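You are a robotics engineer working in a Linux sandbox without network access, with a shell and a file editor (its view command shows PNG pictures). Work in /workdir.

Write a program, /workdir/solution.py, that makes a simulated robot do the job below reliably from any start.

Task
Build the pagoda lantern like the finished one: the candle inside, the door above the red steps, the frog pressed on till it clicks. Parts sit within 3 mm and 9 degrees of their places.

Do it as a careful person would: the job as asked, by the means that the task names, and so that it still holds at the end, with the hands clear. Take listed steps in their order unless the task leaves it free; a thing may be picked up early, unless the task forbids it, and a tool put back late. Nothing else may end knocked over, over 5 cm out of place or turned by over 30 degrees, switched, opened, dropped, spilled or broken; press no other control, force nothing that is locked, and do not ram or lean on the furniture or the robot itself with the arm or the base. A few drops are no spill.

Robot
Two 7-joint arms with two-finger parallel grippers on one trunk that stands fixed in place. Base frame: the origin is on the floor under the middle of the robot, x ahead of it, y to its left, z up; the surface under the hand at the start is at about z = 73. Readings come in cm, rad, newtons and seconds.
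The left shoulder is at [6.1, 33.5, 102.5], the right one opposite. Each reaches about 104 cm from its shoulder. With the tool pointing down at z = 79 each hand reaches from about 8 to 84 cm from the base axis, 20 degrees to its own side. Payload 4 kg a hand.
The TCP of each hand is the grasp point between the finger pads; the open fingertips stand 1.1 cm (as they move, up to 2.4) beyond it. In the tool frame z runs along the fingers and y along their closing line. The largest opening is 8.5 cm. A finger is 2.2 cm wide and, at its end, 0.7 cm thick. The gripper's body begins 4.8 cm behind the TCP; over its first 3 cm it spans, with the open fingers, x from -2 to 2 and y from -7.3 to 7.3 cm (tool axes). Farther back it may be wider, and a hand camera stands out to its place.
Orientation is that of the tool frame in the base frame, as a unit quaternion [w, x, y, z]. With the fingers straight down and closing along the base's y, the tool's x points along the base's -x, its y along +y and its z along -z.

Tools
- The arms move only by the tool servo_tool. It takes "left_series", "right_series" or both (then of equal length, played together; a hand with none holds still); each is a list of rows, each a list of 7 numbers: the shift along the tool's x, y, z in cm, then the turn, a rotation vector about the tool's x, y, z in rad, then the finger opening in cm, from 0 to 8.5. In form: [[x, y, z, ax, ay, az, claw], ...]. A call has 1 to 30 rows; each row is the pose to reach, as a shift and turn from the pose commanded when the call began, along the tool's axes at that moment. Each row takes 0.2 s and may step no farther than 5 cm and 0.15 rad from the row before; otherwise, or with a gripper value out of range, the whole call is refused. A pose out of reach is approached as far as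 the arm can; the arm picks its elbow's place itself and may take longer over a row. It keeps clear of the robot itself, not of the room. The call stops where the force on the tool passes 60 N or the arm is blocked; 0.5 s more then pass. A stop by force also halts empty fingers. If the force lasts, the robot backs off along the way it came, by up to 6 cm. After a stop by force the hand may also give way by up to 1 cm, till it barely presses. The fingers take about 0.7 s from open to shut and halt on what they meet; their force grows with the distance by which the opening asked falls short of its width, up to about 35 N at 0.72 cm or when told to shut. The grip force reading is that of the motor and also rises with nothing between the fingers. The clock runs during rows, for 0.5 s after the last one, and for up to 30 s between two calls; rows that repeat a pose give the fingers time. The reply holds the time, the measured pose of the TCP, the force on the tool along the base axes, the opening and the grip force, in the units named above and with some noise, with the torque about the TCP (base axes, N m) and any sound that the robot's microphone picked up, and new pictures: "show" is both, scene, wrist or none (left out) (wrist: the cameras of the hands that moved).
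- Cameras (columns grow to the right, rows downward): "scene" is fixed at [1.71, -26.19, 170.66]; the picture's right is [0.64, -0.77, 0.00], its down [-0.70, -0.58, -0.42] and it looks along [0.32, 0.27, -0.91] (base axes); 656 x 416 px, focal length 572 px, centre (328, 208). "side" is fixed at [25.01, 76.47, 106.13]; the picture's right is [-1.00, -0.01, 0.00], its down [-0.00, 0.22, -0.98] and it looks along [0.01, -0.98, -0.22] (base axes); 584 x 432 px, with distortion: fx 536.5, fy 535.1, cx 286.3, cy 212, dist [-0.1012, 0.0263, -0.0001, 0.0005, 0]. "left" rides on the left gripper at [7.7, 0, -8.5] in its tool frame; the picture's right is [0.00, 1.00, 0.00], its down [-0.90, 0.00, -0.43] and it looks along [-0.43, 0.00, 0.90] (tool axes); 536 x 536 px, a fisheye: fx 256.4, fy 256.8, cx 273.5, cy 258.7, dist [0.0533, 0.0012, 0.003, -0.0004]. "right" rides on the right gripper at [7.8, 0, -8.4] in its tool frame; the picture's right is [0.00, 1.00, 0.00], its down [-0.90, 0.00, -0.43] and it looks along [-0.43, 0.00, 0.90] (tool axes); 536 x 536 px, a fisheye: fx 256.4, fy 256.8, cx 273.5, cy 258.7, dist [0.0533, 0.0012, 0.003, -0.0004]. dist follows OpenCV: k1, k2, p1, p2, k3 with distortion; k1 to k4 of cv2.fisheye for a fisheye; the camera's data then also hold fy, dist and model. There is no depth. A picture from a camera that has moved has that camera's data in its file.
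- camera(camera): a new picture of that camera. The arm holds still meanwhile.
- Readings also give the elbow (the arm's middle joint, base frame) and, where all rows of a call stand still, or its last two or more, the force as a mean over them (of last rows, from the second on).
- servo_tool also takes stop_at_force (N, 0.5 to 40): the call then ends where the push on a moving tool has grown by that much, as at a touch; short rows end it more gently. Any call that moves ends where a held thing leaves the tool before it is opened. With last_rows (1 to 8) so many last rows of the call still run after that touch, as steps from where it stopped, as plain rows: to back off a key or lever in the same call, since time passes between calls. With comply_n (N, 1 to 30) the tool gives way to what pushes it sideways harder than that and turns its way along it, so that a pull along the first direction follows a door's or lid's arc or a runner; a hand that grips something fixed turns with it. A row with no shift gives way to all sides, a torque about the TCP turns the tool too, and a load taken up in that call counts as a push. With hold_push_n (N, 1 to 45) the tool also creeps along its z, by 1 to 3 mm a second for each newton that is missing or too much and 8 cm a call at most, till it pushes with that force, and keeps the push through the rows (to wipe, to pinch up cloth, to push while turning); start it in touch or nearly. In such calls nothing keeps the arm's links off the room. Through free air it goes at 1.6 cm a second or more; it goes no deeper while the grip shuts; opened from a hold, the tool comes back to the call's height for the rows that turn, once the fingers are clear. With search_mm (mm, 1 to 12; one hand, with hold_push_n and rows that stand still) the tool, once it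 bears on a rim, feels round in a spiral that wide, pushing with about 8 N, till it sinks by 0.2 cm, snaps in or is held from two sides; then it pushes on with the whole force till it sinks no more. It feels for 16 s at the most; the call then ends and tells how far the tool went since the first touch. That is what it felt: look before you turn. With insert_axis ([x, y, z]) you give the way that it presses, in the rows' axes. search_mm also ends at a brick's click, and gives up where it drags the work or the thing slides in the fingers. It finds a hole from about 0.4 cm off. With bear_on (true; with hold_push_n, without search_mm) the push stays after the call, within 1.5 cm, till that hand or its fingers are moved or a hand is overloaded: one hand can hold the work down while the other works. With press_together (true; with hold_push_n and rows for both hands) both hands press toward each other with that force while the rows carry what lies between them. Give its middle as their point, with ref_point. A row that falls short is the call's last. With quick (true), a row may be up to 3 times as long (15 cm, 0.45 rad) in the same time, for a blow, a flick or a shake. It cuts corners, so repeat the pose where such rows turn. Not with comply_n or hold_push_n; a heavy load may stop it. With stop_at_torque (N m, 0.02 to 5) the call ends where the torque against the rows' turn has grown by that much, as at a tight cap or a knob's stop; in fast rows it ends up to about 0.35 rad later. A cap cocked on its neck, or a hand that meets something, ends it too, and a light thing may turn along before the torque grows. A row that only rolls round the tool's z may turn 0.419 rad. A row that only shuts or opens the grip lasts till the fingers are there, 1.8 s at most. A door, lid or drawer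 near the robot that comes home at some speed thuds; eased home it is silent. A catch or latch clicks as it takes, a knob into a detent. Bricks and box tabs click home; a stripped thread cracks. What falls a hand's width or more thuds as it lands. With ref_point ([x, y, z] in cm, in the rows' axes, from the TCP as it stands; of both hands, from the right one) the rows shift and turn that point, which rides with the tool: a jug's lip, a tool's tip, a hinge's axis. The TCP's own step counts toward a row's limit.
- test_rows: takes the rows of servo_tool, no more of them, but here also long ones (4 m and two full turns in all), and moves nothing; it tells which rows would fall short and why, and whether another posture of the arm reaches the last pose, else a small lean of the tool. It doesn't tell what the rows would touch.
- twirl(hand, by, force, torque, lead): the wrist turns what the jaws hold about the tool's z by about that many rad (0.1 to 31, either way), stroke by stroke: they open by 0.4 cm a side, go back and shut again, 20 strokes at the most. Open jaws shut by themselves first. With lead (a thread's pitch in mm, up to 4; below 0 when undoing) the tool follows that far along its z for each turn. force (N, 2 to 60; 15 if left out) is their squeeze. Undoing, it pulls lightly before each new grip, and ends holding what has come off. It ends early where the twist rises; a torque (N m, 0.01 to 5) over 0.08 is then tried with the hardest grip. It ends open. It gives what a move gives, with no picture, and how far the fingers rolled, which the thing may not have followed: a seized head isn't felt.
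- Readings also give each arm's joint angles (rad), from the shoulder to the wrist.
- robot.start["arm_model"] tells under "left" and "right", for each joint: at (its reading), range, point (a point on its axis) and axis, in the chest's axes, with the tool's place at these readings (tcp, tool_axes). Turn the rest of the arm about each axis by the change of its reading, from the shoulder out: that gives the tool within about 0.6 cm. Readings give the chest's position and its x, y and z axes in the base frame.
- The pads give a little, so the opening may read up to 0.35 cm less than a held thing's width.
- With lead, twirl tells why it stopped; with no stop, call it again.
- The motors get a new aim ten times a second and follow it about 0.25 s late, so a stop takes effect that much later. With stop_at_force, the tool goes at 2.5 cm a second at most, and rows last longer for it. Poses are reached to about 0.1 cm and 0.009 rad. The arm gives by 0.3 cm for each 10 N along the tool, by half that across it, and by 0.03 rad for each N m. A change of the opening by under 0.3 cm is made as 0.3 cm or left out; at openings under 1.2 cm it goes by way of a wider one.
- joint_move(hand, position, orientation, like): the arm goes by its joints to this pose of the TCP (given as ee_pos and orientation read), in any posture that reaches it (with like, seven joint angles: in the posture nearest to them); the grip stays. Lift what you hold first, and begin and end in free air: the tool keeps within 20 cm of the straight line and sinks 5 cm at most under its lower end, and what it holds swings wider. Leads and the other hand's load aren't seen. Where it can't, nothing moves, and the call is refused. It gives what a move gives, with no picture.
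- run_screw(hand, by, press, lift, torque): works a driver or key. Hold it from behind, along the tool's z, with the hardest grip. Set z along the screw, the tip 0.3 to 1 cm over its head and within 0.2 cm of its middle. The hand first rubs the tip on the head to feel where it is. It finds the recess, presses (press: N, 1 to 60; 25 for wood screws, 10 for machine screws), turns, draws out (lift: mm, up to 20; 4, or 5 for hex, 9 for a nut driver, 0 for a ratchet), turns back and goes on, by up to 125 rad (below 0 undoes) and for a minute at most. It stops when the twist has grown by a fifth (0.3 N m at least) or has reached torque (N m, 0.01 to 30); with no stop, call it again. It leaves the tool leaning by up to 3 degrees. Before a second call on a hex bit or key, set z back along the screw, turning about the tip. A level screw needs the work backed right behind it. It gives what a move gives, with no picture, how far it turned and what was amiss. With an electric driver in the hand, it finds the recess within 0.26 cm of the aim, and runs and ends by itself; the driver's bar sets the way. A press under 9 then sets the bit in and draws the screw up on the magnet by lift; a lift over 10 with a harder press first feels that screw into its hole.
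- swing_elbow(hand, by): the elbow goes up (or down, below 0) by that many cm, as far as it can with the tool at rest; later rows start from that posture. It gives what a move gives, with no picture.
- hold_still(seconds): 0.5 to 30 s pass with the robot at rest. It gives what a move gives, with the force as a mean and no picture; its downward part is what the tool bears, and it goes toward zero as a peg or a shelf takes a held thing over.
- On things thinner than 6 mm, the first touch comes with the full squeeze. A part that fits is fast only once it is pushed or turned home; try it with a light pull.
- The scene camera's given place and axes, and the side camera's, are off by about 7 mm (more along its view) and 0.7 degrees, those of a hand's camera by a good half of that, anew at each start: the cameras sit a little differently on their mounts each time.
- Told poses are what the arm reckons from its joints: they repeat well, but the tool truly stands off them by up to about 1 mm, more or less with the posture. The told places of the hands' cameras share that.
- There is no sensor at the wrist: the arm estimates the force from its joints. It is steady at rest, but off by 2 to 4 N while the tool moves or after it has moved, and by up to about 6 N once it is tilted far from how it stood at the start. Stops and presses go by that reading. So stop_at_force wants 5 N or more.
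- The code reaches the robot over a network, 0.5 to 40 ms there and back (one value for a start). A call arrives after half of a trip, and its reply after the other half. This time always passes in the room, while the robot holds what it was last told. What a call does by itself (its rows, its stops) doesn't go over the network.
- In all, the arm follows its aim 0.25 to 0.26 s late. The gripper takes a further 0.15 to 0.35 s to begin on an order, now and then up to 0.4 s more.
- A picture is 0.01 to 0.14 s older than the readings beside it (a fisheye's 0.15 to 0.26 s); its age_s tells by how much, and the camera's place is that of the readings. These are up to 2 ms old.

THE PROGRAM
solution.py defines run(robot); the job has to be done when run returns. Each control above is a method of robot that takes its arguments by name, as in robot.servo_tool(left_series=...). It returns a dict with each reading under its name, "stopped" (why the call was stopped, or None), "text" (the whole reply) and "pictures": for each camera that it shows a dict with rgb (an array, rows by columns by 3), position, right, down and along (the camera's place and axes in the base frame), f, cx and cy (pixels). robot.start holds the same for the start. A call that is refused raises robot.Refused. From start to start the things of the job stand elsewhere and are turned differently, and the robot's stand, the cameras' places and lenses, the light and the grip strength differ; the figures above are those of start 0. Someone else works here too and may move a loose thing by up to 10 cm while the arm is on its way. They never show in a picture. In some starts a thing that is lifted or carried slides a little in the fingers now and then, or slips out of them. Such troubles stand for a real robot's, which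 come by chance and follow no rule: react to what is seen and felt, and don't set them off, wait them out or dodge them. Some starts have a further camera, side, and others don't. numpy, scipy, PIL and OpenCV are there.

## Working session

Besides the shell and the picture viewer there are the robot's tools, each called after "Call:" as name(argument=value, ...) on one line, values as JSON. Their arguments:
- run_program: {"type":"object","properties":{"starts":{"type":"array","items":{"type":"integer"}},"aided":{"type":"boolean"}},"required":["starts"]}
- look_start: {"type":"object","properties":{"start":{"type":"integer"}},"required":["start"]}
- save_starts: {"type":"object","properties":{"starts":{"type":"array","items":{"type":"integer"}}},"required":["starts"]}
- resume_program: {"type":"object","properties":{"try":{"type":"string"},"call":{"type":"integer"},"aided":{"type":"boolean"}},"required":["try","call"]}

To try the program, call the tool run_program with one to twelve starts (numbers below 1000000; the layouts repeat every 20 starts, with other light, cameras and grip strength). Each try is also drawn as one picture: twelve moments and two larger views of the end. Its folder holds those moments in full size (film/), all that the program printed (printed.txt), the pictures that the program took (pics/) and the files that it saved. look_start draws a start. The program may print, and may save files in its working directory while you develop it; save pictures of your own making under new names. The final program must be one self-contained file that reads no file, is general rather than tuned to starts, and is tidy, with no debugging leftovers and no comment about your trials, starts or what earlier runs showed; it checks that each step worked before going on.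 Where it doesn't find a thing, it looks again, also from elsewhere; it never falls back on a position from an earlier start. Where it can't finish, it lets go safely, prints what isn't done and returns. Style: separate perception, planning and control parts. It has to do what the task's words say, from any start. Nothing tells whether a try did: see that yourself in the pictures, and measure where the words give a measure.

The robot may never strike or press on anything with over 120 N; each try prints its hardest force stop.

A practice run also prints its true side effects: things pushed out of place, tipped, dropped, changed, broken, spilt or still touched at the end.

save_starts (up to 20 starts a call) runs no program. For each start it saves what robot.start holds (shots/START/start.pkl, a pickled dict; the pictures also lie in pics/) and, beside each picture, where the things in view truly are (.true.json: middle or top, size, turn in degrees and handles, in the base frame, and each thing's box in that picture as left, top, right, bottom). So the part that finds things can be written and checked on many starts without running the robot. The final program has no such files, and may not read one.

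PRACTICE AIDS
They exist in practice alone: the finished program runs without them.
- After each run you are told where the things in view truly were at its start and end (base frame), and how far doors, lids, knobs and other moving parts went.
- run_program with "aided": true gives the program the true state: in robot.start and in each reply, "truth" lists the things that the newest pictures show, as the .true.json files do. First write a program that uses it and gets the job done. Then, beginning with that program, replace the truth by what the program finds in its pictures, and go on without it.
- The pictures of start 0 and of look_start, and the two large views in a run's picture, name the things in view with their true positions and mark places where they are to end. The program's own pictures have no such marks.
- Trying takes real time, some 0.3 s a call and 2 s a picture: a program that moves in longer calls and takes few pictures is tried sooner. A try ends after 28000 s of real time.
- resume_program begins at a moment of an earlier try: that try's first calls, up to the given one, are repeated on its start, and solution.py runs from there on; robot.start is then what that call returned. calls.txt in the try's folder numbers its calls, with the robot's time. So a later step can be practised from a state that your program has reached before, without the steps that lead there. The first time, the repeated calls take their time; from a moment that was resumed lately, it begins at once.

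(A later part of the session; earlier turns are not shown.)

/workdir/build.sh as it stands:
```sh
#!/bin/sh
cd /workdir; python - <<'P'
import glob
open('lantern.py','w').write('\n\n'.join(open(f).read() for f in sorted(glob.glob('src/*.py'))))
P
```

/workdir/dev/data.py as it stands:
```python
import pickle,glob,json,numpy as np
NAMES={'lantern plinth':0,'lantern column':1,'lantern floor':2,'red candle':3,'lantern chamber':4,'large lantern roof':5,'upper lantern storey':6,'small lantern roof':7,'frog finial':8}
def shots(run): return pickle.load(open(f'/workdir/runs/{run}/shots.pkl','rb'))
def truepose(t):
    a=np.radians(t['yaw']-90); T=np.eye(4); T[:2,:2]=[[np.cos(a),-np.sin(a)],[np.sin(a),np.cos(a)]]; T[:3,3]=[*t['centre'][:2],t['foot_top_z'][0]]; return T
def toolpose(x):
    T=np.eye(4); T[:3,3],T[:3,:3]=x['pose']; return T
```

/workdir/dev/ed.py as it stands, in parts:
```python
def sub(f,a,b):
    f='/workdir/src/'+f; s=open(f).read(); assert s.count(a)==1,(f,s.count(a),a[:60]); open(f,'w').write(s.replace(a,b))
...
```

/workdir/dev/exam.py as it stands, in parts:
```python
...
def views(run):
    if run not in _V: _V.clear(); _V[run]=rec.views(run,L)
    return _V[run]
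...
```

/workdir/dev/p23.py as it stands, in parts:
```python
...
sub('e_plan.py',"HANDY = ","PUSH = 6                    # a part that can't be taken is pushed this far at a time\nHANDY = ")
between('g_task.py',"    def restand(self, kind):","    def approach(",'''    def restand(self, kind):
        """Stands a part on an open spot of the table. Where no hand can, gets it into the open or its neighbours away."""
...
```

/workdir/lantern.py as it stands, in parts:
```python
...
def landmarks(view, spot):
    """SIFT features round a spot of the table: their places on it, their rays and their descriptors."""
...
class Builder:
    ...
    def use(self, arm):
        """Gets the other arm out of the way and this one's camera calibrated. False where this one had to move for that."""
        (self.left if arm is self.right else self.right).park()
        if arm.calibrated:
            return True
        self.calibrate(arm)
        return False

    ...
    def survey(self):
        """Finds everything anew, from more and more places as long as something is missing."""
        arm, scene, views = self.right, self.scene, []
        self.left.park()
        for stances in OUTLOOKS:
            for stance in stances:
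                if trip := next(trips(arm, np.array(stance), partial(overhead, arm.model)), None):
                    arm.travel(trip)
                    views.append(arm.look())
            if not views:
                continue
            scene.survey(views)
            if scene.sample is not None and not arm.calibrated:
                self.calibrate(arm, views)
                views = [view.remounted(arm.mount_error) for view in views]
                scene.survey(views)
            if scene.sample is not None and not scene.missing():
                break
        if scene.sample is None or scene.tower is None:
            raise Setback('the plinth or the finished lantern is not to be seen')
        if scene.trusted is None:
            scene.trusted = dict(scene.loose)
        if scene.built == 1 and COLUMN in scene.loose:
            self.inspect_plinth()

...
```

```bash
cd /workdir && cat dev/logs.py && cat dev/stuck.py && sed -n 1,60p dev/plantest.py && grep -n "" runs/024_start258/log.txt | sed -n 60,110p | cut -c1-220
```

```text
import numpy as np, builtins
from data import NAMES, truepose
TN={i:n for n,i in NAMES.items()}
def attach(L,R,save):
    B=[]
    if not hasattr(L,'_orig'): L._orig={}
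    F=open('log.txt','w') if save else None
    def say(*a): builtins.print('%3d'%R.n(),*a,file=F,flush=True)
    def loud(*a):
        say(*a)
        if save and 'is in place' not in a[0] and 'has clicked' not in a[0]: builtins.print(R.n(),a[0].replace('Setback: ','')[:75])
    L.print=loud; L.say=say
    def wrap(cls,name,after):
        if not hasattr(cls,name): return
        f=L._orig.setdefault((cls,name),getattr(cls,name))
        def g(*a,**k):
            r=f(*a,**k); after(r,*a,**k); return r
        setattr(cls,name,g)
    def vs(kind,P):
        t=R.truth.get(TN[L.KINDS.index(kind)])
        if not t: return ''
        if t['tilt']>4 or L.tilt_of(P)>.05: return 'cerr %s tilt %d true %d z %.1f'%(L.apply(P,kind.shape.centre)-t['centre'],np.degrees(L.tilt_of(P)),t['tilt'],t['centre'][2])
        T=truepose(t); return 'err %s %d tilt %s'%(P[:3,3]-T[:3,3],round(np.degrees(L.wrap(L.yaw_of(P)-L.yaw_of(T),kind.symmetry))) if kind.symmetry else 0,t['tilt'])
    def six(P): return '%s %s'%(P[:3,3],np.degrees(L.turn_vector(P)).round(1))
    wrap(L.Builder,'__init__',lambda r,b,robot:B.append(b))
    wrap(L.Scene,'survey',lambda r,s,v:say('survey',len(v),'built',s.built,'missing',[k.name for k in s.missing()],'tipped',[(k.name,round(np.degrees(L.tilt_of(p)))) for k,p in s.loose.items() if L.tilt_of(p)>.1]))
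    wrap(L,'calibrate',lambda r,*a:say('calib',r[0][:3],np.degrees(r[0][3:]),r[1]))
    wrap(L.Scene,'refine',lambda r,s,k,v:say('  refine',k.name,r,vs(k,s.loose[k])))
    f=L._orig.setdefault((L.Scene,'examine'),L.Scene.examine)
    def ex(s,k,v,reach):
        import pickle
        snap=dict(kind=L.KINDS.index(k),n=R.n(),count=len(v),reach=reach,table=(s.table.low,s.table.high),sample=s.sample,tower=s.tower,built=s.built,clutter=s.clutter,loose={L.KINDS.index(a):b for a,b in s.loose.items()},truth=dict(R.truth))
        if save: pickle.dump(snap,open('exam%03d.pkl'%R.n(),'wb'))
        r=f(s,k,v,reach); say('EXAMINE',k.name,len(v),r,vs(k,s.loose[k])); return r
    L.Scene.examine=ex
    wrap(L.Scene,'face',lambda r,s,k,v:say('  face',k.name,r,vs(k,s.loose[k])))
    wrap(L.Builder,'turn_frog',lambda r,b,arm,grasp,by:say('TURNED',round(np.degrees(by),1)))
    wrap(L.Builder,'reach_frog',lambda r,b:say('  over frog',r[0].name,np.degrees(L.stance_of(r[1])[3:]).round()))
    wrap(L.Builder,'door_faces_steps',lambda r,b:say('  door',r))
    wrap(L.Scene,'refine_tower',lambda r,s,*a:say('  tower',r,s.tower[:2,3],round(np.degrees(L.yaw_of(s.tower)),1),vs(L.PLINTH,s.tower)))
    wrap(L.Planner,'transfer',lambda r,p,*a:say('plan',p.kind.name,r and (r.arm.name,'reform' if r.trip.posture is not None else '',np.degrees(r.trip.legs[-1][-1][3:]).round(),np.degrees(r.way[-1,3:]-r.way[0,3:]).round(),r.grasp.opening,round(np.degrees(L.tilt_of(r.target)))),'' if r else '%d grasps'%len(list(p.grasps()))))
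    wrap(L.Hold,'_watch',lambda r,h,place,v:say('  hold moved',six(np.linalg.inv(place)@v.tool@h.pose),'bias',(np.linalg.inv(h.first)@h.first_seen)[:3,3]))
    wrap(L.Hold,'update',lambda r,h,v:say('  slid',r,six(np.linalg.inv(h.first)@h.pose)))
    wrap(L.Scene,'top_sits',lambda r,s,v:say('  top',r,vs(L.KINDS[s.built-1],s.seat_of(L.KINDS[s.built-1]))))
    def moved(r,arm,goal,step=3.5,touch=None):
        b=B[0]
        if step<.4 or r:
            gap=(arm.tool()@b.hold.pose)[2,3]-b.scene.seat_of(b.hold.kind)[2,3] if b.hold else arm.stance()[2]-goal[2]
            say('  push',touch,r,'gap %.2f'%gap,arm.read('ft_force'),R.last.get('heard',''))
    wrap(L.Arm,'move',moved)
    def called(r,arm,control,aim,**a):
        if R.last.get('heard'): say('  heard',R.last['heard'])
        if 'like' in a: say('  joint_move',np.array(a['like']),arm.joints())
    wrap(L.Arm,'_call',called)
    return B
import sys,pickle,glob,time; sys.path[:0]=['/workdir','/workdir/dev']
import lantern as L, numpy as np, exam, rec
from plantest import FakeArm
def case(a):
    run,n=a.split(':'); sc,k,vs,s=exam.load(run,int(n)); sc.examine(k,vs,s['reach'])
    st=pickle.load(open(f'/workdir/runs/{run}/log.pkl','rb'))[0][2]
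    return sc,k,[FakeArm(h,st) for h in ('right','left')]
if __name__=='__main__':
    sc,k,arms=case('023_start242:332'); p=L.Planner(sc); m=L.apply(sc.loose[k],k.shape.centre); place=L.upright([*m[:2],73],0)
    print(sc.table,sc.tower[:3,3],m)
    for arm in arms:
        for way in (*L.FROM_ASIDE,(16,10,0),(22,10,0),(28,6,0),(18,3,-0.4)):
            print(arm.name,way,[(int(np.degrees(s[3])),bool(p.visit(arm,s))) for c,s in p.lookouts(arm,place,[way])])
import sys; sys.path.insert(0,'/workdir/dev'); sys.path.insert(0,'/workdir')
from lantern import *; from data import *; import time
np.set_printoptions(precision=1,suppress=True,linewidth=200)
class FakeArm:
    def __init__(s,name,st):
        s.name=name; s.side=1 if name=='left' else -1
        s.model=Kinematics(st['arm_model'][name],pose(st['chest position'],np.array(st['chest axes']).T)); s.home=np.array([42,8*s.side,HIGH])
        s.s=np.array([30,50*s.side,HIGH,1.2*s.side,0]); s.q=next(s.model.postures(s.s))
    def stance(s): return s.s
    def joints(s): return s.q
def scene_of(n):
    al={t['name']:t for f in glob.glob(f'/workdir/shots/{n}/pics/*.true.json') for t in json.load(open(f))['things']}; sam=al['finished pagoda lantern']
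    sc=Scene(); c=np.array(sam['centre'][:2]); sc.table=Table(c+[-37.7,-46.5],c+[6.3,55]); sc.sample=truepose(sam); sc.tower=truepose(al['lantern plinth'])
    sc.loose={KINDS[i]:truepose(al[n]) for n,i in NAMES.items() if i}
    sc.clutter=grid(c[0]-17.7+np.arange(-10,10,.5),c[1]+27.5+np.arange(-10,10,.5),TABLE).reshape(-1,3)
    return sc
def tell(T,p,k):
    if T is None: return '  NONE(%d)     '%len(list(p.grasps()))
    g=T.grasp.stance; d=T.way[-1]
    return '%s%s%4d%4d%5d%4d %.1f %d'%(T.arm.name[0],' ' if T.trip.posture is None else '*',np.degrees(wrap(g[3])),np.degrees(g[4]),np.degrees(d[3]-g[3]),np.degrees(d[4]),T.grasp.opening-T.grasp.width,np.degrees(tilt_of(T.target)))
if __name__=='__main__':
  lying=sys.argv[1]=='l'; rng=np.random.default_rng(0)
  for n in map(int,sys.argv[1+lying:]):
    st=pickle.load(open(f'/workdir/shots/{n}/start.pkl','rb')); sc=scene_of(n); arms=[FakeArm(h,st) for h in('right','left')]; out=[]; t=time.time()
    for k in KINDS[1:]:
        if lying: sc.loose[k]=k.shape.resting(turn(UP*rng.uniform(0,7))@k.rotations([rng.choice(k.lying)])[0],sc.loose[k][:3,3]); out.append('%3d'%np.degrees(tilt_of(sc.loose[k])))
        p=Planner(sc,k); T=p.transfer([(0,arms[0]),(5,arms[1])],Planner.free_places if lying else Planner.seats,[])
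        out.append(tell(T,p,k))
        if T is not None and not lying:
            d=stance_of(T.target@T.grasp.pose,T.way[-1,3]); T.arm.q=T.arm.model.trace(T.trip.joints,np.vstack([raised(T.grasp.stance,LOOK),*T.way,raised(d,LOOK)])); T.arm.s=raised(d,LOOK)
        del sc.loose[k]; sc.built+=1
    print('%2d'%n,'|'.join(out),round(time.time()-t),flush=True)
60:187   face chamber True err [0.01 0.01 0.  ] 0 tilt 0
61:187 plan chamber ('right', '', array([-67.,   0.]), array([-127.,   -0.]), 7.2, 0) 
62:189   refine chamber True err [0.03 0.02 0.  ] 0 tilt 0
63:195   hold moved [ 0.2  -0.04  0.  ] [ 0.  -0.  -0.3] bias [0.   0.   0.01]
64:198   slid True [ 0.    0.01 -0.01] [ 0.1 -0.   0. ]
65:198   tower True [ 59.02 -18.04] -103.8 err [ 0.02 -0.04  0.  ] 0 tilt 0
66:201   slid True [ 0.    0.01 -0.02] [ 0.1 -0.   0. ]
67:201   tower True [ 59.05 -18.01] -103.8 err [ 0.05 -0.01  0.  ] 0 tilt 0
68:203   push 5 True gap -0.01 [-1.   1.  -0.6] 
69:204   push 6 True gap -0.01 [-1.   0.8 -0.6] 
70:207   tower True [ 59.08 -18.  ] -103.8 err [ 0.08 -0.    0.  ] 0 tilt 0
71:207   top True err [ 0.08 -0.    0.  ] 0 tilt 0
72:210   door True
73:210 The chamber is in place.
74:210 plan large roof ('right', '', array([381.,   0.]), array([-34.,  -0.]), 5.8, 0) 
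75:215   refine large roof True err [0.02 0.05 0.  ] 0 tilt 0
76:221   hold moved [-0.01  0.    0.  ] [-0.   0.   0.2] bias [-0.02  0.    0.06]
77:222 HOOK drop large roof [ 58.2 -14.6  95.2  -0.2  -0. ]
78:224 Setback: dropped
79:232 survey 3 built 5 missing [] tipped []
80:245 EXAMINE large roof 4 True err [ 0.07 -0.    0.  ] 0 tilt 0
81:245 plan large roof ('right', '', array([9., 0.]), array([-22.,  -0.]), 5.8, 0) 
82:247   refine large roof True err [ 0.21 -0.06  0.  ] 0 tilt 0
83:253   hold moved [-0.11 -0.14  0.  ] [0. 0. 0.] bias [-0.   -0.03  0.08]
84:256   slid True [ 0.   -0.01  0.01] [ 0. -0. -0.]
85:256   tower True [ 59.02 -17.99] -103.0 err [0.02 0.11 0.  ] 1 tilt 0
86:260   slid True [ 0.   -0.02  0.02] [-0.1 -0.   0. ]
87:260   tower True [ 59.06 -17.99] -103.2 err [0.06 0.11 0.  ] 1 tilt 0
88:262   push 5 True gap 0.79 [-2.4  0.9 -3.1] 
89:263   push 6 True gap 0.79 [-2.2  1.3 -3.2] 
90:266   slid True [ 0.   -0.01  0.01] [-0. -0.  0.]
91:266   tower True [ 59.07 -18.  ] -103.3 err [0.07 0.1  0.  ] 1 tilt 0
92:267   push 5 True gap 0.78 [-1.5  1.4 -1. ] 
93:268   push 6 True gap 0.77 [-1.3  0.1 -1.1] 
94:271   slid True [ 0.01 -0.01  0.02] [-0.1 -0.   0. ]
95:271   tower True [ 59.05 -17.97] -103.4 err [0.05 0.13 0.  ] 1 tilt 0
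96:273   push 5 True gap 0.70 [-0.3  0.3 -5.2] 
97:274   push 6 True gap -0.00 [ 0.2 -0.1 -3.9] 
98:275   push 7 True gap -0.01 [-0.3  0.2 -2.8] 
99:278   tower True [ 59.02 -18.12] -103.4 err [ 0.02 -0.02  0.  ] 1 tilt 0
100:278   top True err [ 0.12 -0.02  0.  ] 1 tilt 0
101:278 The large roof is in place.
102:278 plan storey ('right', '', array([18., -0.]), array([-32.,   0.]), 5.0, 0) 
103:280   refine storey True err [ 0.    0.04 -0.  ] 0 tilt 0
104:288   hold moved [-0.03 -0.04 -0.  ] [ 0.  -0.   0.2] bias [ 0.06  0.   -0.06]
105:290   slid True [ 0.01 -0.   -0.01] [-0.  -0.1  0. ]
106:290   tower True [ 58.99 -18.09] -103.6 err [-0.01  0.01  0.  ] 0 tilt 0
107:293   slid True [ 0.01 -0.   -0.02] [-0.  -0.2  0. ]
108:293   tower True [ 59.03 -18.08] -103.6 err [0.03 0.02 0.  ] 0 tilt 0
109:295   push 5 True gap 0.02 [-1.  -0.4 -0.2] 
110:296   push 6 True gap 0.02 [-1.  -0.3  0. ] 
```

```bash
cd /workdir && grep -h "calib " runs/024_start258/log.txt | cut -c1-200; echo; grep -H "calib " runs/02*/log.txt | awk '{print $1, $NF}' | tr '\n' ' ' | sed 's/runs\///g; s/\/log.txt//g' | fold -w 200; cd dev; python - <<'P'
import sys; sys.path[:0]=['/workdir','/workdir/dev']
import lantern as L, rec, numpy as np, cv2
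V=rec.views('024_start258',L)
ims=[V[i].rgb for i in (397,402,404,407,410,413)]
cv2.imwrite('/workdir/pics/m.png',np.vstack([np.hstack(ims[:3]),np.hstack(ims[3:])])[...,::-1])
for i in (397,402,404,407,410,413):
    m=L.landmarks(V[i],np.array([43.25,12.7])); print(i,V[i].wood,m and len(m[0]))
P
```

```text
 29 calib [-0.    0.02  0.15] [-0.33  0.21  0.03] 1062
413 calib [-0.17  0.41 -0.12] [ 0.14  0.4  -0.2 ] 35
541 calib [-0.05  0.48 -0.26] [ 0.16  0.16 -0.06] 41
598 calib [0.11 1.01 1.31] [ 1.95 -0.09 -0.19] 23
655 calib [ 0.06  0.46 -0.2 ] [ 0.37 -0.14 -0.15] 31
711 calib [ 0.07  0.5  -0.26] [ 0.48  0.01 -0.44] 38
808 calib [-0.08  0.54 -0.04] [ 0.41  0.35 -0.37] 29
865 calib [-0.38  0.27 -0.43] [-0.24  0.88 -0.25] 30
912 calib [-0.22  0.52  0.21] [ 0.01  0.47 -0.61] 42
1008 calib [-0.11  0.94  0.26] [ 0.8   0.32 -1.09] 34
1106 calib [ 0.02  0.28 -0.47] [-0.23  0.12 -0.17] 36

020_start201: 855 020_start202: 1203 020_start203: 4117 020_start204: 1694 020_start205: 743 020_start206: 3653 020_start207: 815 020_start207:387 510 020_start216: 473 021_start201: 860 021_start203:
 4151 021_start204: 1749 021_start207: 916 021_start207:225 499 021_start208: 777 021_start208:204 223 021_start216: 418 022_start223: 5001 022_start225: 1070 022_start227: 2263 022_start227:153 364 0
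22_start229: 1194 022_start231: 2078 022_start233: 535 022_start235: 571 022_start236: 387 022_start237: 2218 022_start239: 2323 023_start240: 4579 023_start242: 1630 023_start245: 564 023_start246: 2
913 023_start250: 713 023_start250:312 60 023_start252: 2713 023_start252:277 983 023_start254: 1878 023_start258: 950 023_start258:350 24 023_start258:641 42 023_start258:772 32 023_start258:827 34 0
23_start258:998 35 024_start240: 4527 024_start242: 2126 024_start242:349 204 024_start246: 2891 024_start250: 631 024_start254: 1882 024_start258: 1062 024_start258:413 35 024_start258:541 41 024_sta
rt258:598 23 024_start258:655 31 024_start258:711 38 024_start258:808 29 024_start258:865 30 024_start258:912 42 024_start258:1008 34 024_start258:1106 36 397 [100.47  82.34  68.16] 539
402 [103.79  85.3   71.23] 571
404 [94.34 76.87 63.1 ] 818
407 [98.1  80.78 67.4 ] 898
410 [94.94 77.94 65.03] 1002
413 [99.45 81.79 68.24] 734
```

View /workdir/pics/m.png

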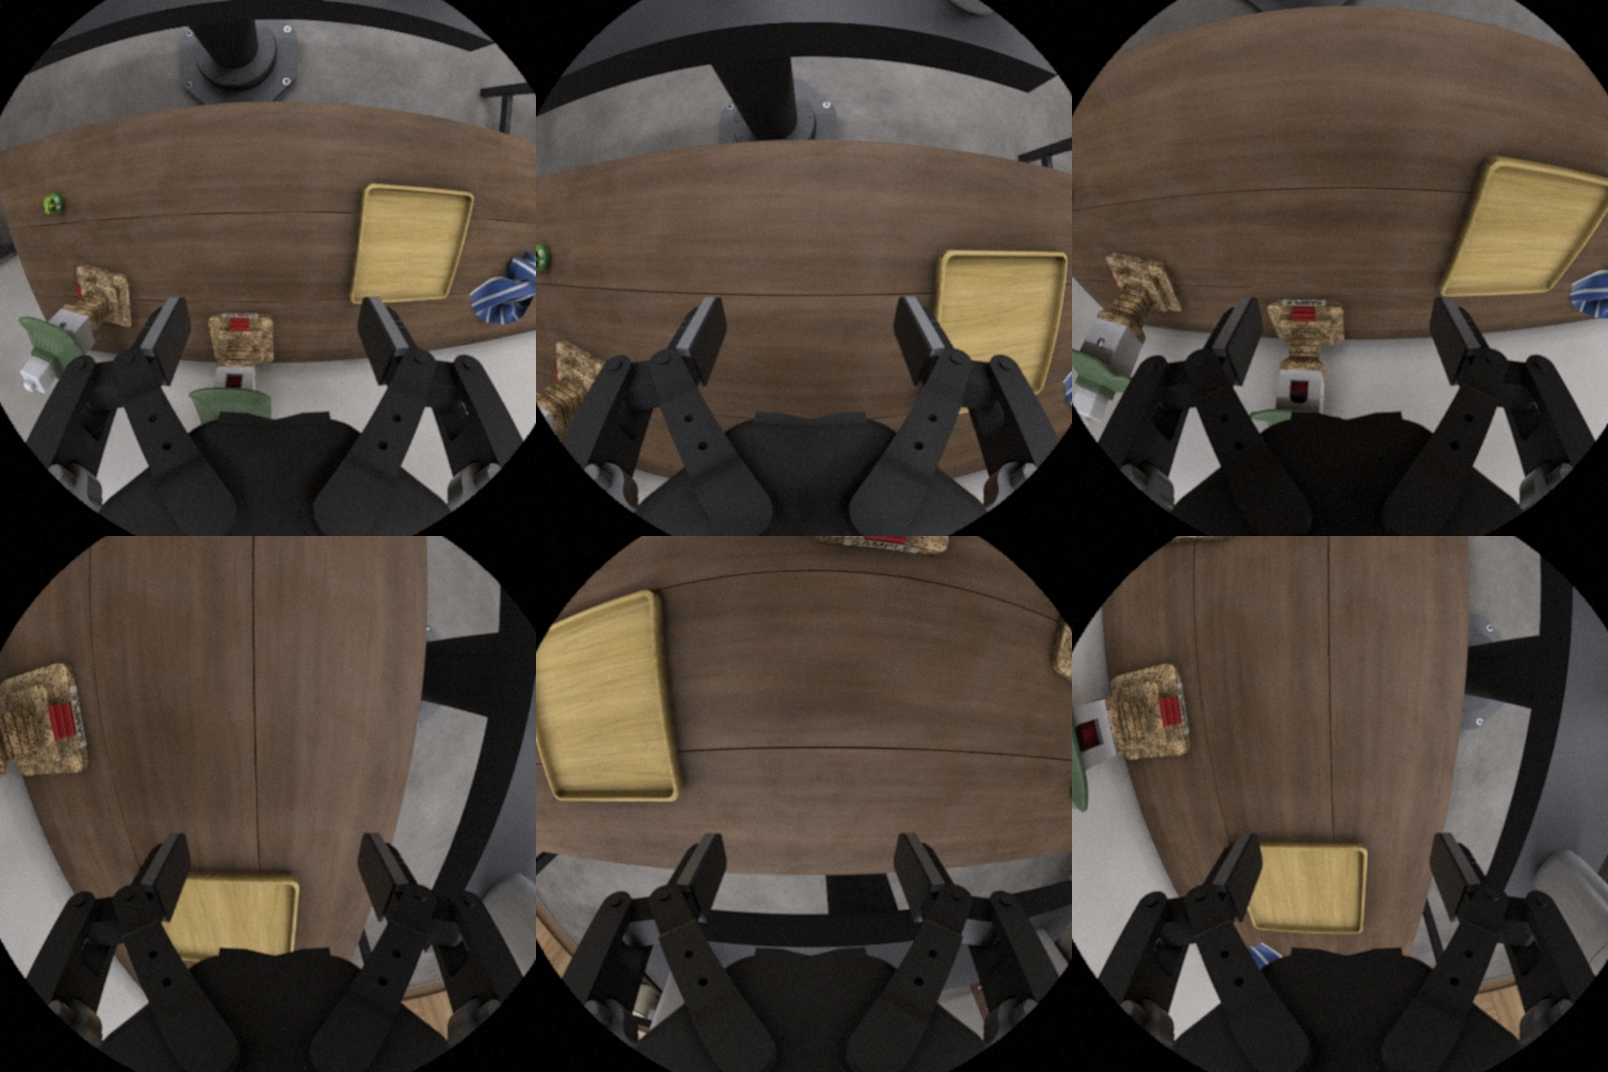

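```bash
cd /workdir/dev && cat ed.py && cat > p24.py <<'P'
from ed import *
sub('g_task.py', """            scene.trusted = dict(scene.loose)
""", """            scene.trusted = dict(scene.loose)
            self.use(self.left)         # its camera is best calibrated while the table is full of things
""")
P
python p24.py && cd .. && ./build.sh && grep -n "best calibrated" lantern.py && cat dev/hooks.json && cat solution.py
```

```text
def sub(f,a,b):
    f='/workdir/src/'+f; s=open(f).read(); assert s.count(a)==1,(f,s.count(a),a[:60]); open(f,'w').write(s.replace(a,b))
def between(f,a,b,new):
    f='/workdir/src/'+f; s=open(f).read(); i=s.index(a); j=s.index(b,i) if b else len(s); open(f,'w').write(s[:i]+new+s[j:])
1789:            self.use(self.left)         # its camera is best calibrated while the table is full of things
{}
import sys; sys.path[:0]=['/workdir/dev','/workdir']
import lantern, rec
def run(robot): rec.run(lantern, robot)
```

Call:
run_program(starts=[300,301,302,304,306,308,310,312,314,318,323,327], aided=true)

```text
start 300: the program ran to its end; ended at 371 s after 245 calls; force stops 0; side effects: none; picture: runs/025_start300/film.png
truly, at the start (base frame, cm): lantern plinth middle [48.3, -18.0, 74.8], turned 159.0 degrees; lantern column middle [35.0, -14.2, 75.7], turned -100.0 degrees; lantern floor middle [29.8, 2.1, 74.5], turned -177.0 degrees; red candle middle [34.8, -5.6, 74.2], turned -150.0 degrees; lantern chamber middle [53.5, -32.6, 76.2], turned 142.0 degrees; large lantern roof middle [43.2, 7.8, 75.3], turned -89.0 degrees; upper lantern storey middle [26.5, 15.4, 75.0], turned 145.0 degrees; small lantern roof middle [33.6, -31.9, 75.1], turned -95.0 degrees; frog finial middle [21.6, 5.2, 74.6], turned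 -178.0 degrees; finished pagoda lantern middle [57.7, 2.0, 86.9], turned -90.0 degrees; bamboo tray middle [40.0, 29.5, 73.9], turned -90.0 degrees
truly, at the end (base frame, cm): lantern plinth middle [48.3, -18.0, 74.9], turned 159.0 degrees; lantern column middle [48.3, -18.1, 78.3], turned -111.0 degrees; lantern floor middle [48.4, -18.0, 81.5], turned 159.0 degrees; red candle middle [48.4, -18.1, 83.5], turned -140.0 degrees; lantern chamber middle [48.3, -18.1, 85.5], turned 159.0 degrees; large lantern roof middle [48.3, -18.1, 90.0], turned -111.0 degrees; upper lantern storey middle [48.3, -18.1, 93.3], turned 159.0 degrees; small lantern roof middle [48.3, -18.1, 96.3], turned -110.0 degrees; frog finial middle [48.3, -18.1, 99.1], turned 157.0 degrees; bamboo tray middle [40.0, 29.5, 73.9], turned -90.0 degrees
245 The lantern is finished.
calls 245 cpu 40 real 456

start 301: the program ran to its end; ended at 628 s after 409 calls; force stops 0; side effects: none; picture: runs/025_start301/film.png
truly, at the start (base frame, cm): lantern plinth middle [63.7, -3.7, 74.8], turned -18.0 degrees; lantern column middle [42.6, -0.7, 75.7], turned -105.0 degrees; lantern floor middle [36.9, 9.7, 74.5], turned -132.0 degrees; red candle middle [36.0, -29.4, 74.2], turned -27.0 degrees; lantern chamber middle [39.0, -12.7, 76.2], turned 5.0 degrees; large lantern roof middle [51.1, 15.0, 75.3], turned -89.0 degrees; upper lantern storey middle [36.6, 17.6, 75.0], turned -103.0 degrees; small lantern roof middle [48.3, -20.9, 75.1], turned -80.0 degrees; frog finial middle [41.7, 23.1, 74.6], turned -95.0 degrees; finished pagoda lantern middle [67.7, 12.0, 86.9], turned -90.0 degrees; bamboo tray middle [50.0, 39.5, 73.9], turned -90.0 degrees
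truly, at the end (base frame, cm): lantern plinth middle [63.7, -3.7, 74.9], turned -18.0 degrees; lantern column middle [63.7, -3.6, 78.3], turned -108.0 degrees; lantern floor middle [63.8, -3.6, 81.5], turned -107.0 degrees; red candle middle [63.8, -3.5, 83.5], turned -14.0 degrees; lantern chamber middle [63.8, -3.6, 85.5], turned -17.0 degrees; large lantern roof middle [63.8, -3.6, 90.0], turned -107.0 degrees; upper lantern storey middle [63.8, -3.5, 93.3], turned -107.0 degrees; small lantern roof middle [63.8, -3.5, 96.3], turned -106.0 degrees; frog finial middle [63.8, -3.5, 99.1], turned -16.0 degrees; bamboo tray middle [50.0, 39.5, 73.9], turned -90.0 degrees
77 the floor is no longer in its place
322 the frog does not go onto its seat
409 The lantern is finished.
calls 409 cpu 61 real 752

start 302: the program ran to its end; ended at 407 s after 259 calls; force stops 0; side effects: none; picture: runs/025_start302/film.png
truly, at the start (base frame, cm): lantern plinth middle [58.5, -3.5, 74.8], turned -35.0 degrees; lantern column middle [52.4, 9.3, 75.7], turned -62.0 degrees; lantern floor middle [39.6, -9.4, 74.5], turned 149.0 degrees; red candle middle [28.8, 11.9, 74.2], turned 99.0 degrees; lantern chamber middle [41.3, 0.3, 76.2], turned 15.0 degrees; large lantern roof middle [42.8, 23.5, 75.3], turned -95.0 degrees; upper lantern storey middle [31.1, 26.0, 75.0], turned -16.0 degrees; small lantern roof middle [49.8, -19.0, 75.1], turned -89.0 degrees; frog finial middle [62.8, -17.6, 74.6], turned -85.0 degrees; finished pagoda lantern middle [62.7, 17.0, 86.9], turned -90.0 degrees; bamboo tray middle [45.0, 44.5, 73.9], turned -90.0 degrees
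truly, at the end (base frame, cm): lantern plinth middle [58.5, -3.5, 74.9], turned -35.0 degrees; lantern column middle [58.6, -3.5, 78.3], turned -126.0 degrees; lantern floor middle [58.6, -3.4, 81.5], turned 145.0 degrees; red candle middle [58.5, -3.4, 83.5], turned 94.0 degrees; lantern chamber middle [58.6, -3.4, 85.5], turned -35.0 degrees; large lantern roof middle [58.6, -3.4, 90.0], turned -125.0 degrees; upper lantern storey middle [58.6, -3.4, 93.3], turned -35.0 degrees; small lantern roof middle [58.6, -3.3, 96.3], turned -125.0 degrees; frog finial middle [58.6, -3.3, 99.1], turned -35.0 degrees; bamboo tray middle [45.0, 44.5, 73.9], turned -90.0 degrees
259 The lantern is finished.
calls 259 cpu 39 real 477

start 304: the program ran to its end; ended at 443 s after 293 calls; force stops 0; side effects: none; picture: runs/025_start304/film.png
truly, at the start (base frame, cm): lantern plinth middle [56.4, -3.1, 74.8], turned 2.0 degrees; lantern column middle [49.3, -18.9, 75.7], turned 118.0 degrees; lantern floor middle [34.9, -0.9, 74.5], turned 21.0 degrees; red candle middle [38.4, -28.1, 74.2], turned 96.0 degrees; lantern chamber middle [62.2, -18.8, 76.2], turned -132.0 degrees; large lantern roof middle [49.0, 15.6, 75.3], turned -79.0 degrees; upper lantern storey middle [35.9, 8.9, 75.0], turned -9.0 degrees; small lantern roof middle [52.4, -28.7, 75.1], turned -84.0 degrees; frog finial middle [39.3, -20.8, 74.6], turned 136.0 degrees; finished pagoda lantern middle [62.7, 12.0, 86.9], turned -90.0 degrees; bamboo tray middle [45.0, 39.5, 73.9], turned -90.0 degrees
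truly, at the end (base frame, cm): lantern plinth middle [49.2, 0.0, 74.9], turned 1.0 degrees; lantern column middle [49.2, 0.1, 78.3], turned 92.0 degrees; lantern floor middle [49.3, 0.1, 81.5], turned 2.0 degrees; red candle middle [49.2, 0.2, 83.5], turned 98.0 degrees; lantern chamber middle [49.2, 0.1, 85.5], turned 2.0 degrees; large lantern roof middle [49.2, 0.1, 90.0], turned -88.0 degrees; upper lantern storey middle [49.2, 0.1, 93.3], turned 2.0 degrees; small lantern roof middle [49.3, 0.1, 96.3], turned -88.0 degrees; frog finial middle [49.3, 0.1, 99.1], turned 4.0 degrees; bamboo tray middle [45.0, 39.5, 73.9], turned -90.0 degrees
58 the tower is no longer in its place
293 The lantern is finished.
calls 293 cpu 47 real 525

start 306: the program ran to its end; ended at 386 s after 243 calls; force stops 0; side effects: none; picture: runs/025_start306/film.png
truly, at the start (base frame, cm): lantern plinth middle [51.8, -11.0, 74.8], turned 14.0 degrees; lantern column middle [36.2, -15.5, 75.7], turned -53.0 degrees; lantern floor middle [39.5, -5.1, 74.5], turned 83.0 degrees; red candle middle [30.0, -7.8, 74.2], turned -162.0 degrees; lantern chamber middle [26.7, -21.5, 76.2], turned -7.0 degrees; large lantern roof middle [36.6, 11.4, 75.3], turned -97.0 degrees; upper lantern storey middle [25.0, 13.6, 75.0], turned -119.0 degrees; small lantern roof middle [37.6, -26.4, 75.1], turned -72.0 degrees; frog finial middle [24.4, -2.9, 74.6], turned 7.0 degrees; finished pagoda lantern middle [57.7, 12.0, 86.9], turned -90.0 degrees; bamboo tray middle [40.0, 39.5, 73.9], turned -90.0 degrees
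truly, at the end (base frame, cm): lantern plinth middle [51.8, -11.0, 74.9], turned 14.0 degrees; lantern column middle [51.8, -10.9, 78.3], turned -77.0 degrees; lantern floor middle [51.8, -10.9, 81.5], turned 104.0 degrees; red candle middle [51.8, -10.9, 83.5], turned -149.0 degrees; lantern chamber middle [51.8, -10.9, 85.5], turned 14.0 degrees; large lantern roof middle [51.8, -10.8, 90.0], turned -76.0 degrees; upper lantern storey middle [51.8, -10.8, 93.3], turned -76.0 degrees; small lantern roof middle [51.8, -10.8, 96.3], turned -76.0 degrees; frog finial middle [51.8, -10.8, 99.1], turned 13.0 degrees; bamboo tray middle [40.0, 39.5, 73.9], turned -90.0 degrees
243 The lantern is finished.
calls 243 cpu 41 real 463

start 308: the program ran to its end; ended at 530 s after 305 calls; force stops 0; side effects: none; picture: runs/025_start308/film.png
truly, at the start (base frame, cm): lantern plinth middle [64.5, 3.0, 74.8], turned -14.0 degrees; lantern column middle [44.0, 1.1, 75.7], turned 177.0 degrees; lantern floor middle [50.5, 9.3, 74.5], turned -78.0 degrees; red candle middle [55.2, -9.6, 74.2], turned 74.0 degrees; lantern chamber middle [48.3, -10.5, 76.2], turned 69.0 degrees; large lantern roof middle [59.3, 24.9, 75.3], turned -99.0 degrees; upper lantern storey middle [39.6, 25.6, 75.0], turned 32.0 degrees; small lantern roof middle [54.3, -21.8, 75.1], turned -73.0 degrees; frog finial middle [44.2, 16.6, 74.6], turned -105.0 degrees; finished pagoda lantern middle [72.7, 17.0, 86.9], turned -90.0 degrees; bamboo tray middle [55.0, 44.5, 73.9], turned -90.0 degrees
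truly, at the end (base frame, cm): lantern plinth middle [64.5, 3.0, 74.9], turned -14.0 degrees; lantern column middle [64.5, 3.1, 78.3], turned 166.0 degrees; lantern floor middle [64.5, 3.1, 81.5], turned -104.0 degrees; red candle middle [64.5, 3.1, 83.5], turned 60.0 degrees; lantern chamber middle [64.5, 3.1, 85.5], turned -14.0 degrees; large lantern roof middle [64.5, 3.0, 90.0], turned -104.0 degrees; upper lantern storey middle [64.5, 3.1, 93.3], turned -14.0 degrees; small lantern roof middle [64.5, 3.1, 96.3], turned -104.0 degrees; frog finial middle [64.5, 3.1, 99.1], turned -15.0 degrees; bamboo tray middle [55.0, 44.5, 73.9], turned -90.0 degrees
195 stopped in row 5 (right hand): the held thing left the tool; the commanded 
305 The lantern is finished.
calls 305 cpu 49 real 580

start 310: the program ran to its end; ended at 386 s after 244 calls; force stops 0; side effects: none; picture: runs/025_start310/film.png
truly, at the start (base frame, cm): lantern plinth middle [62.9, -7.7, 74.8], turned -30.0 degrees; lantern column middle [49.8, 6.3, 75.7], turned -114.0 degrees; lantern floor middle [48.5, 16.5, 74.5], turned -163.0 degrees; red candle middle [40.0, -8.9, 74.2], turned -31.0 degrees; lantern chamber middle [56.3, -23.0, 76.2], turned 178.0 degrees; large lantern roof middle [60.1, 11.7, 75.3], turned -86.0 degrees; upper lantern storey middle [47.5, -7.9, 75.0], turned -104.0 degrees; small lantern roof middle [56.9, -32.5, 75.1], turned -110.0 degrees; frog finial middle [46.1, -23.3, 74.6], turned 65.0 degrees; finished pagoda lantern middle [72.7, 7.0, 86.9], turned -90.0 degrees; bamboo tray middle [55.0, 34.5, 73.9], turned -90.0 degrees
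truly, at the end (base frame, cm): lantern plinth middle [62.9, -7.7, 74.9], turned -30.0 degrees; lantern column middle [62.9, -7.6, 78.3], turned -120.0 degrees; lantern floor middle [62.9, -7.6, 81.5], turned 150.0 degrees; red candle middle [62.8, -7.5, 83.5], turned -33.0 degrees; lantern chamber middle [62.9, -7.6, 85.5], turned -30.0 degrees; large lantern roof middle [63.0, -7.6, 90.0], turned -120.0 degrees; upper lantern storey middle [62.9, -7.7, 93.3], turned -120.0 degrees; small lantern roof middle [62.9, -7.6, 96.3], turned -120.0 degrees; frog finial middle [62.9, -7.6, 99.1], turned -32.0 degrees
244 The lantern is finished.
calls 244 cpu 38 real 460

start 312: the program ran to its end; ended at 417 s after 262 calls; force stops 0; side effects: none; picture: runs/025_start312/film.png
truly, at the start (base frame, cm): lantern plinth middle [52.1, -0.7, 74.8], turned -98.0 degrees; lantern column middle [34.2, 14.1, 75.7], turned -89.0 degrees; lantern floor middle [36.5, -12.2, 74.5], turned 170.0 degrees; red candle middle [52.0, 10.7, 74.2], turned -92.0 degrees; lantern chamber middle [38.7, -1.4, 76.2], turned 155.0 degrees; large lantern roof middle [54.0, 29.4, 75.3], turned -95.0 degrees; upper lantern storey middle [37.5, 25.4, 75.0], turned 140.0 degrees; small lantern roof middle [46.5, -18.2, 75.1], turned -73.0 degrees; frog finial middle [48.0, 18.1, 74.6], turned -90.0 degrees; finished pagoda lantern middle [67.7, 22.0, 86.9], turned -90.0 degrees; bamboo tray middle [50.0, 49.5, 73.9], turned -90.0 degrees
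truly, at the end (base frame, cm): lantern plinth middle [52.2, -0.7, 74.9], turned -98.0 degrees; lantern column middle [52.3, -0.7, 78.3], turned -98.0 degrees; lantern floor middle [52.3, -0.7, 81.5], turned 171.0 degrees; red candle middle [52.2, -0.7, 83.5], turned -101.0 degrees; lantern chamber middle [52.3, -0.7, 85.5], turned -99.0 degrees; large lantern roof middle [52.3, -0.7, 90.0], turned -99.0 degrees; upper lantern storey middle [52.3, -0.7, 93.3], turned 171.0 degrees; small lantern roof middle [52.3, -0.6, 96.3], turned -99.0 degrees; frog finial middle [52.4, -0.6, 99.1], turned -98.0 degrees; bamboo tray middle [50.0, 49.5, 73.9], turned -90.0 degrees
262 The lantern is finished.
calls 262 cpu 39 real 498

start 314: the program ran to its end; ended at 385 s after 253 calls; force stops 0; side effects: none; picture: runs/025_start314/film.png
truly, at the start (base frame, cm): lantern plinth middle [56.8, -1.0, 74.8], turned 132.0 degrees; lantern column middle [32.1, -0.4, 75.7], turned 137.0 degrees; lantern floor middle [30.3, 24.7, 74.5], turned -68.0 degrees; red candle middle [29.4, -13.9, 74.2], turned 118.0 degrees; lantern chamber middle [37.2, -14.7, 76.2], turned 76.0 degrees; large lantern roof middle [45.5, 20.2, 75.3], turned -69.0 degrees; upper lantern storey middle [43.6, -3.8, 75.0], turned 170.0 degrees; small lantern roof middle [58.3, -22.3, 75.1], turned -116.0 degrees; frog finial middle [40.7, 7.2, 74.6], turned 168.0 degrees; finished pagoda lantern middle [62.7, 17.0, 86.9], turned -90.0 degrees; bamboo tray middle [45.0, 44.5, 73.9], turned -90.0 degrees
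truly, at the end (base frame, cm): lantern plinth middle [56.8, -1.0, 74.9], turned 132.0 degrees; lantern column middle [56.8, -1.0, 78.3], turned 132.0 degrees; lantern floor middle [56.7, -1.0, 81.5], turned -48.0 degrees; red candle middle [56.7, -1.0, 83.5], turned 131.0 degrees; lantern chamber middle [56.7, -1.0, 85.5], turned 132.0 degrees; large lantern roof middle [56.7, -1.0, 90.0], turned -48.0 degrees; upper lantern storey middle [56.7, -1.0, 93.3], turned 132.0 degrees; small lantern roof middle [56.8, -1.0, 96.3], turned -138.0 degrees; frog finial middle [56.8, -1.0, 99.1], turned 132.0 degrees; bamboo tray middle [45.0, 44.5, 73.9], turned -90.0 degrees
253 The lantern is finished.
calls 253 cpu 39 real 458

start 318: the program ran to its end; ended at 417 s after 263 calls; force stops 0; side effects: none; picture: runs/025_start318/film.png
truly, at the start (base frame, cm): lantern plinth middle [58.9, -18.0, 74.8], turned -14.0 degrees; lantern column middle [64.1, -4.2, 75.7], turned -114.0 degrees; lantern floor middle [36.5, 16.5, 74.5], turned -34.0 degrees; red candle middle [46.9, -5.9, 74.2], turned -28.0 degrees; lantern chamber middle [48.1, -31.8, 76.2], turned 113.0 degrees; large lantern roof middle [53.1, 6.1, 75.3], turned -70.0 degrees; upper lantern storey middle [48.2, -14.6, 75.0], turned 108.0 degrees; small lantern roof middle [63.1, -31.3, 75.1], turned -81.0 degrees; frog finial middle [41.1, -23.2, 74.6], turned 114.0 degrees; finished pagoda lantern middle [67.7, 7.0, 86.9], turned -90.0 degrees
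truly, at the end (base frame, cm): lantern plinth middle [58.9, -17.8, 74.9], turned -14.0 degrees; lantern column middle [58.9, -17.7, 78.3], turned -104.0 degrees; lantern floor middle [58.9, -17.7, 81.5], turned -14.0 degrees; red candle middle [58.8, -17.8, 83.5], turned -43.0 degrees; lantern chamber middle [58.9, -17.7, 85.5], turned -14.0 degrees; large lantern roof middle [58.9, -17.8, 90.0], turned -104.0 degrees; upper lantern storey middle [58.9, -17.8, 93.3], turned 76.0 degrees; small lantern roof middle [58.8, -17.8, 96.3], turned -104.0 degrees; frog finial middle [58.8, -17.8, 99.1], turned -14.0 degrees; bamboo tray middle [50.0, 34.5, 73.9], turned -90.0 degrees
263 The lantern is finished.
calls 263 cpu 41 real 498

start 323: the program ran to its end; ended at 359 s after 241 calls; force stops 0; side effects: none; picture: runs/025_start323/film.png
truly, at the start (base frame, cm): lantern plinth middle [42.3, -8.9, 74.8], turned -55.0 degrees; lantern column middle [61.1, -3.1, 75.7], turned 124.0 degrees; lantern floor middle [47.0, 6.3, 74.5], turned -126.0 degrees; red candle middle [65.6, -27.9, 74.2], turned 115.0 degrees; lantern chamber middle [30.6, -26.1, 76.2], turned 85.0 degrees; large lantern roof middle [48.1, 19.7, 75.3], turned -68.0 degrees; upper lantern storey middle [30.4, -1.3, 75.0], turned 49.0 degrees; small lantern roof middle [44.2, -23.0, 75.1], turned -82.0 degrees; frog finial middle [35.5, 24.7, 74.6], turned -177.0 degrees; finished pagoda lantern middle [62.7, 12.0, 86.9], turned -90.0 degrees; bamboo tray middle [45.0, 39.5, 73.9], turned -90.0 degrees
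truly, at the end (base frame, cm): lantern plinth middle [42.3, -8.9, 74.9], turned -55.0 degrees; lantern column middle [42.3, -8.9, 78.3], turned 125.0 degrees; lantern floor middle [42.3, -8.8, 81.5], turned -145.0 degrees; red candle middle [42.3, -8.9, 83.5], turned 120.0 degrees; lantern chamber middle [42.4, -8.8, 85.5], turned -55.0 degrees; large lantern roof middle [42.4, -8.9, 90.0], turned -55.0 degrees; upper lantern storey middle [42.4, -8.9, 93.3], turned 35.0 degrees; small lantern roof middle [42.3, -8.9, 96.3], turned -55.0 degrees; frog finial middle [42.3, -8.9, 99.1], turned -56.0 degrees; bamboo tray middle [45.0, 39.5, 73.9], turned -90.0 degrees
241 The lantern is finished.
calls 241 cpu 40 real 429

start 327: the program ran to its end; ended at 577 s after 347 calls; force stops 0; side effects: none; picture: runs/025_start327/film.png
truly, at the start (base frame, cm): lantern plinth middle [56.1, -4.2, 74.8], turned -41.0 degrees; lantern column middle [67.9, -11.5, 75.7], turned 78.0 degrees; lantern floor middle [41.4, 11.8, 74.5], turned 117.0 degrees; red candle middle [39.7, -12.3, 74.2], turned -51.0 degrees; lantern chamber middle [37.6, -4.2, 76.2], turned -35.0 degrees; large lantern roof middle [53.8, 14.0, 75.3], turned -96.0 degrees; upper lantern storey middle [63.3, 22.6, 75.0], turned 30.0 degrees; small lantern roof middle [48.1, -28.0, 75.1], turned -93.0 degrees; frog finial middle [36.6, -21.8, 74.6], turned 61.0 degrees; finished pagoda lantern middle [67.7, 12.0, 86.9], turned -90.0 degrees; bamboo tray middle [50.0, 39.5, 73.9], turned -90.0 degrees
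truly, at the end (base frame, cm): lantern plinth middle [56.1, -4.2, 74.9], turned -41.0 degrees; lantern column middle [56.2, -4.1, 78.3], turned 48.0 degrees; lantern floor middle [56.2, -4.1, 81.5], turned 138.0 degrees; red candle middle [56.2, -4.1, 83.5], turned -63.0 degrees; lantern chamber middle [56.2, -4.1, 85.5], turned -41.0 degrees; large lantern roof middle [56.1, -4.1, 90.0], turned -131.0 degrees; upper lantern storey middle [56.1, -4.1, 93.3], turned -42.0 degrees; small lantern roof middle [56.0, -4.1, 96.3], turned -131.0 degrees; frog finial middle [56.0, -4.1, 99.1], turned -41.0 degrees; bamboo tray middle [49.9, 39.6, 73.9], turned -90.0 degrees
133 stopped in row 4 (right hand): the held thing left the tool; the commanded 
184 stopped in row 6 (left hand): the held thing left the tool; the commanded p
215 Moving the storey to an open spot.
347 The lantern is finished.
calls 347 cpu 65 real 652
```

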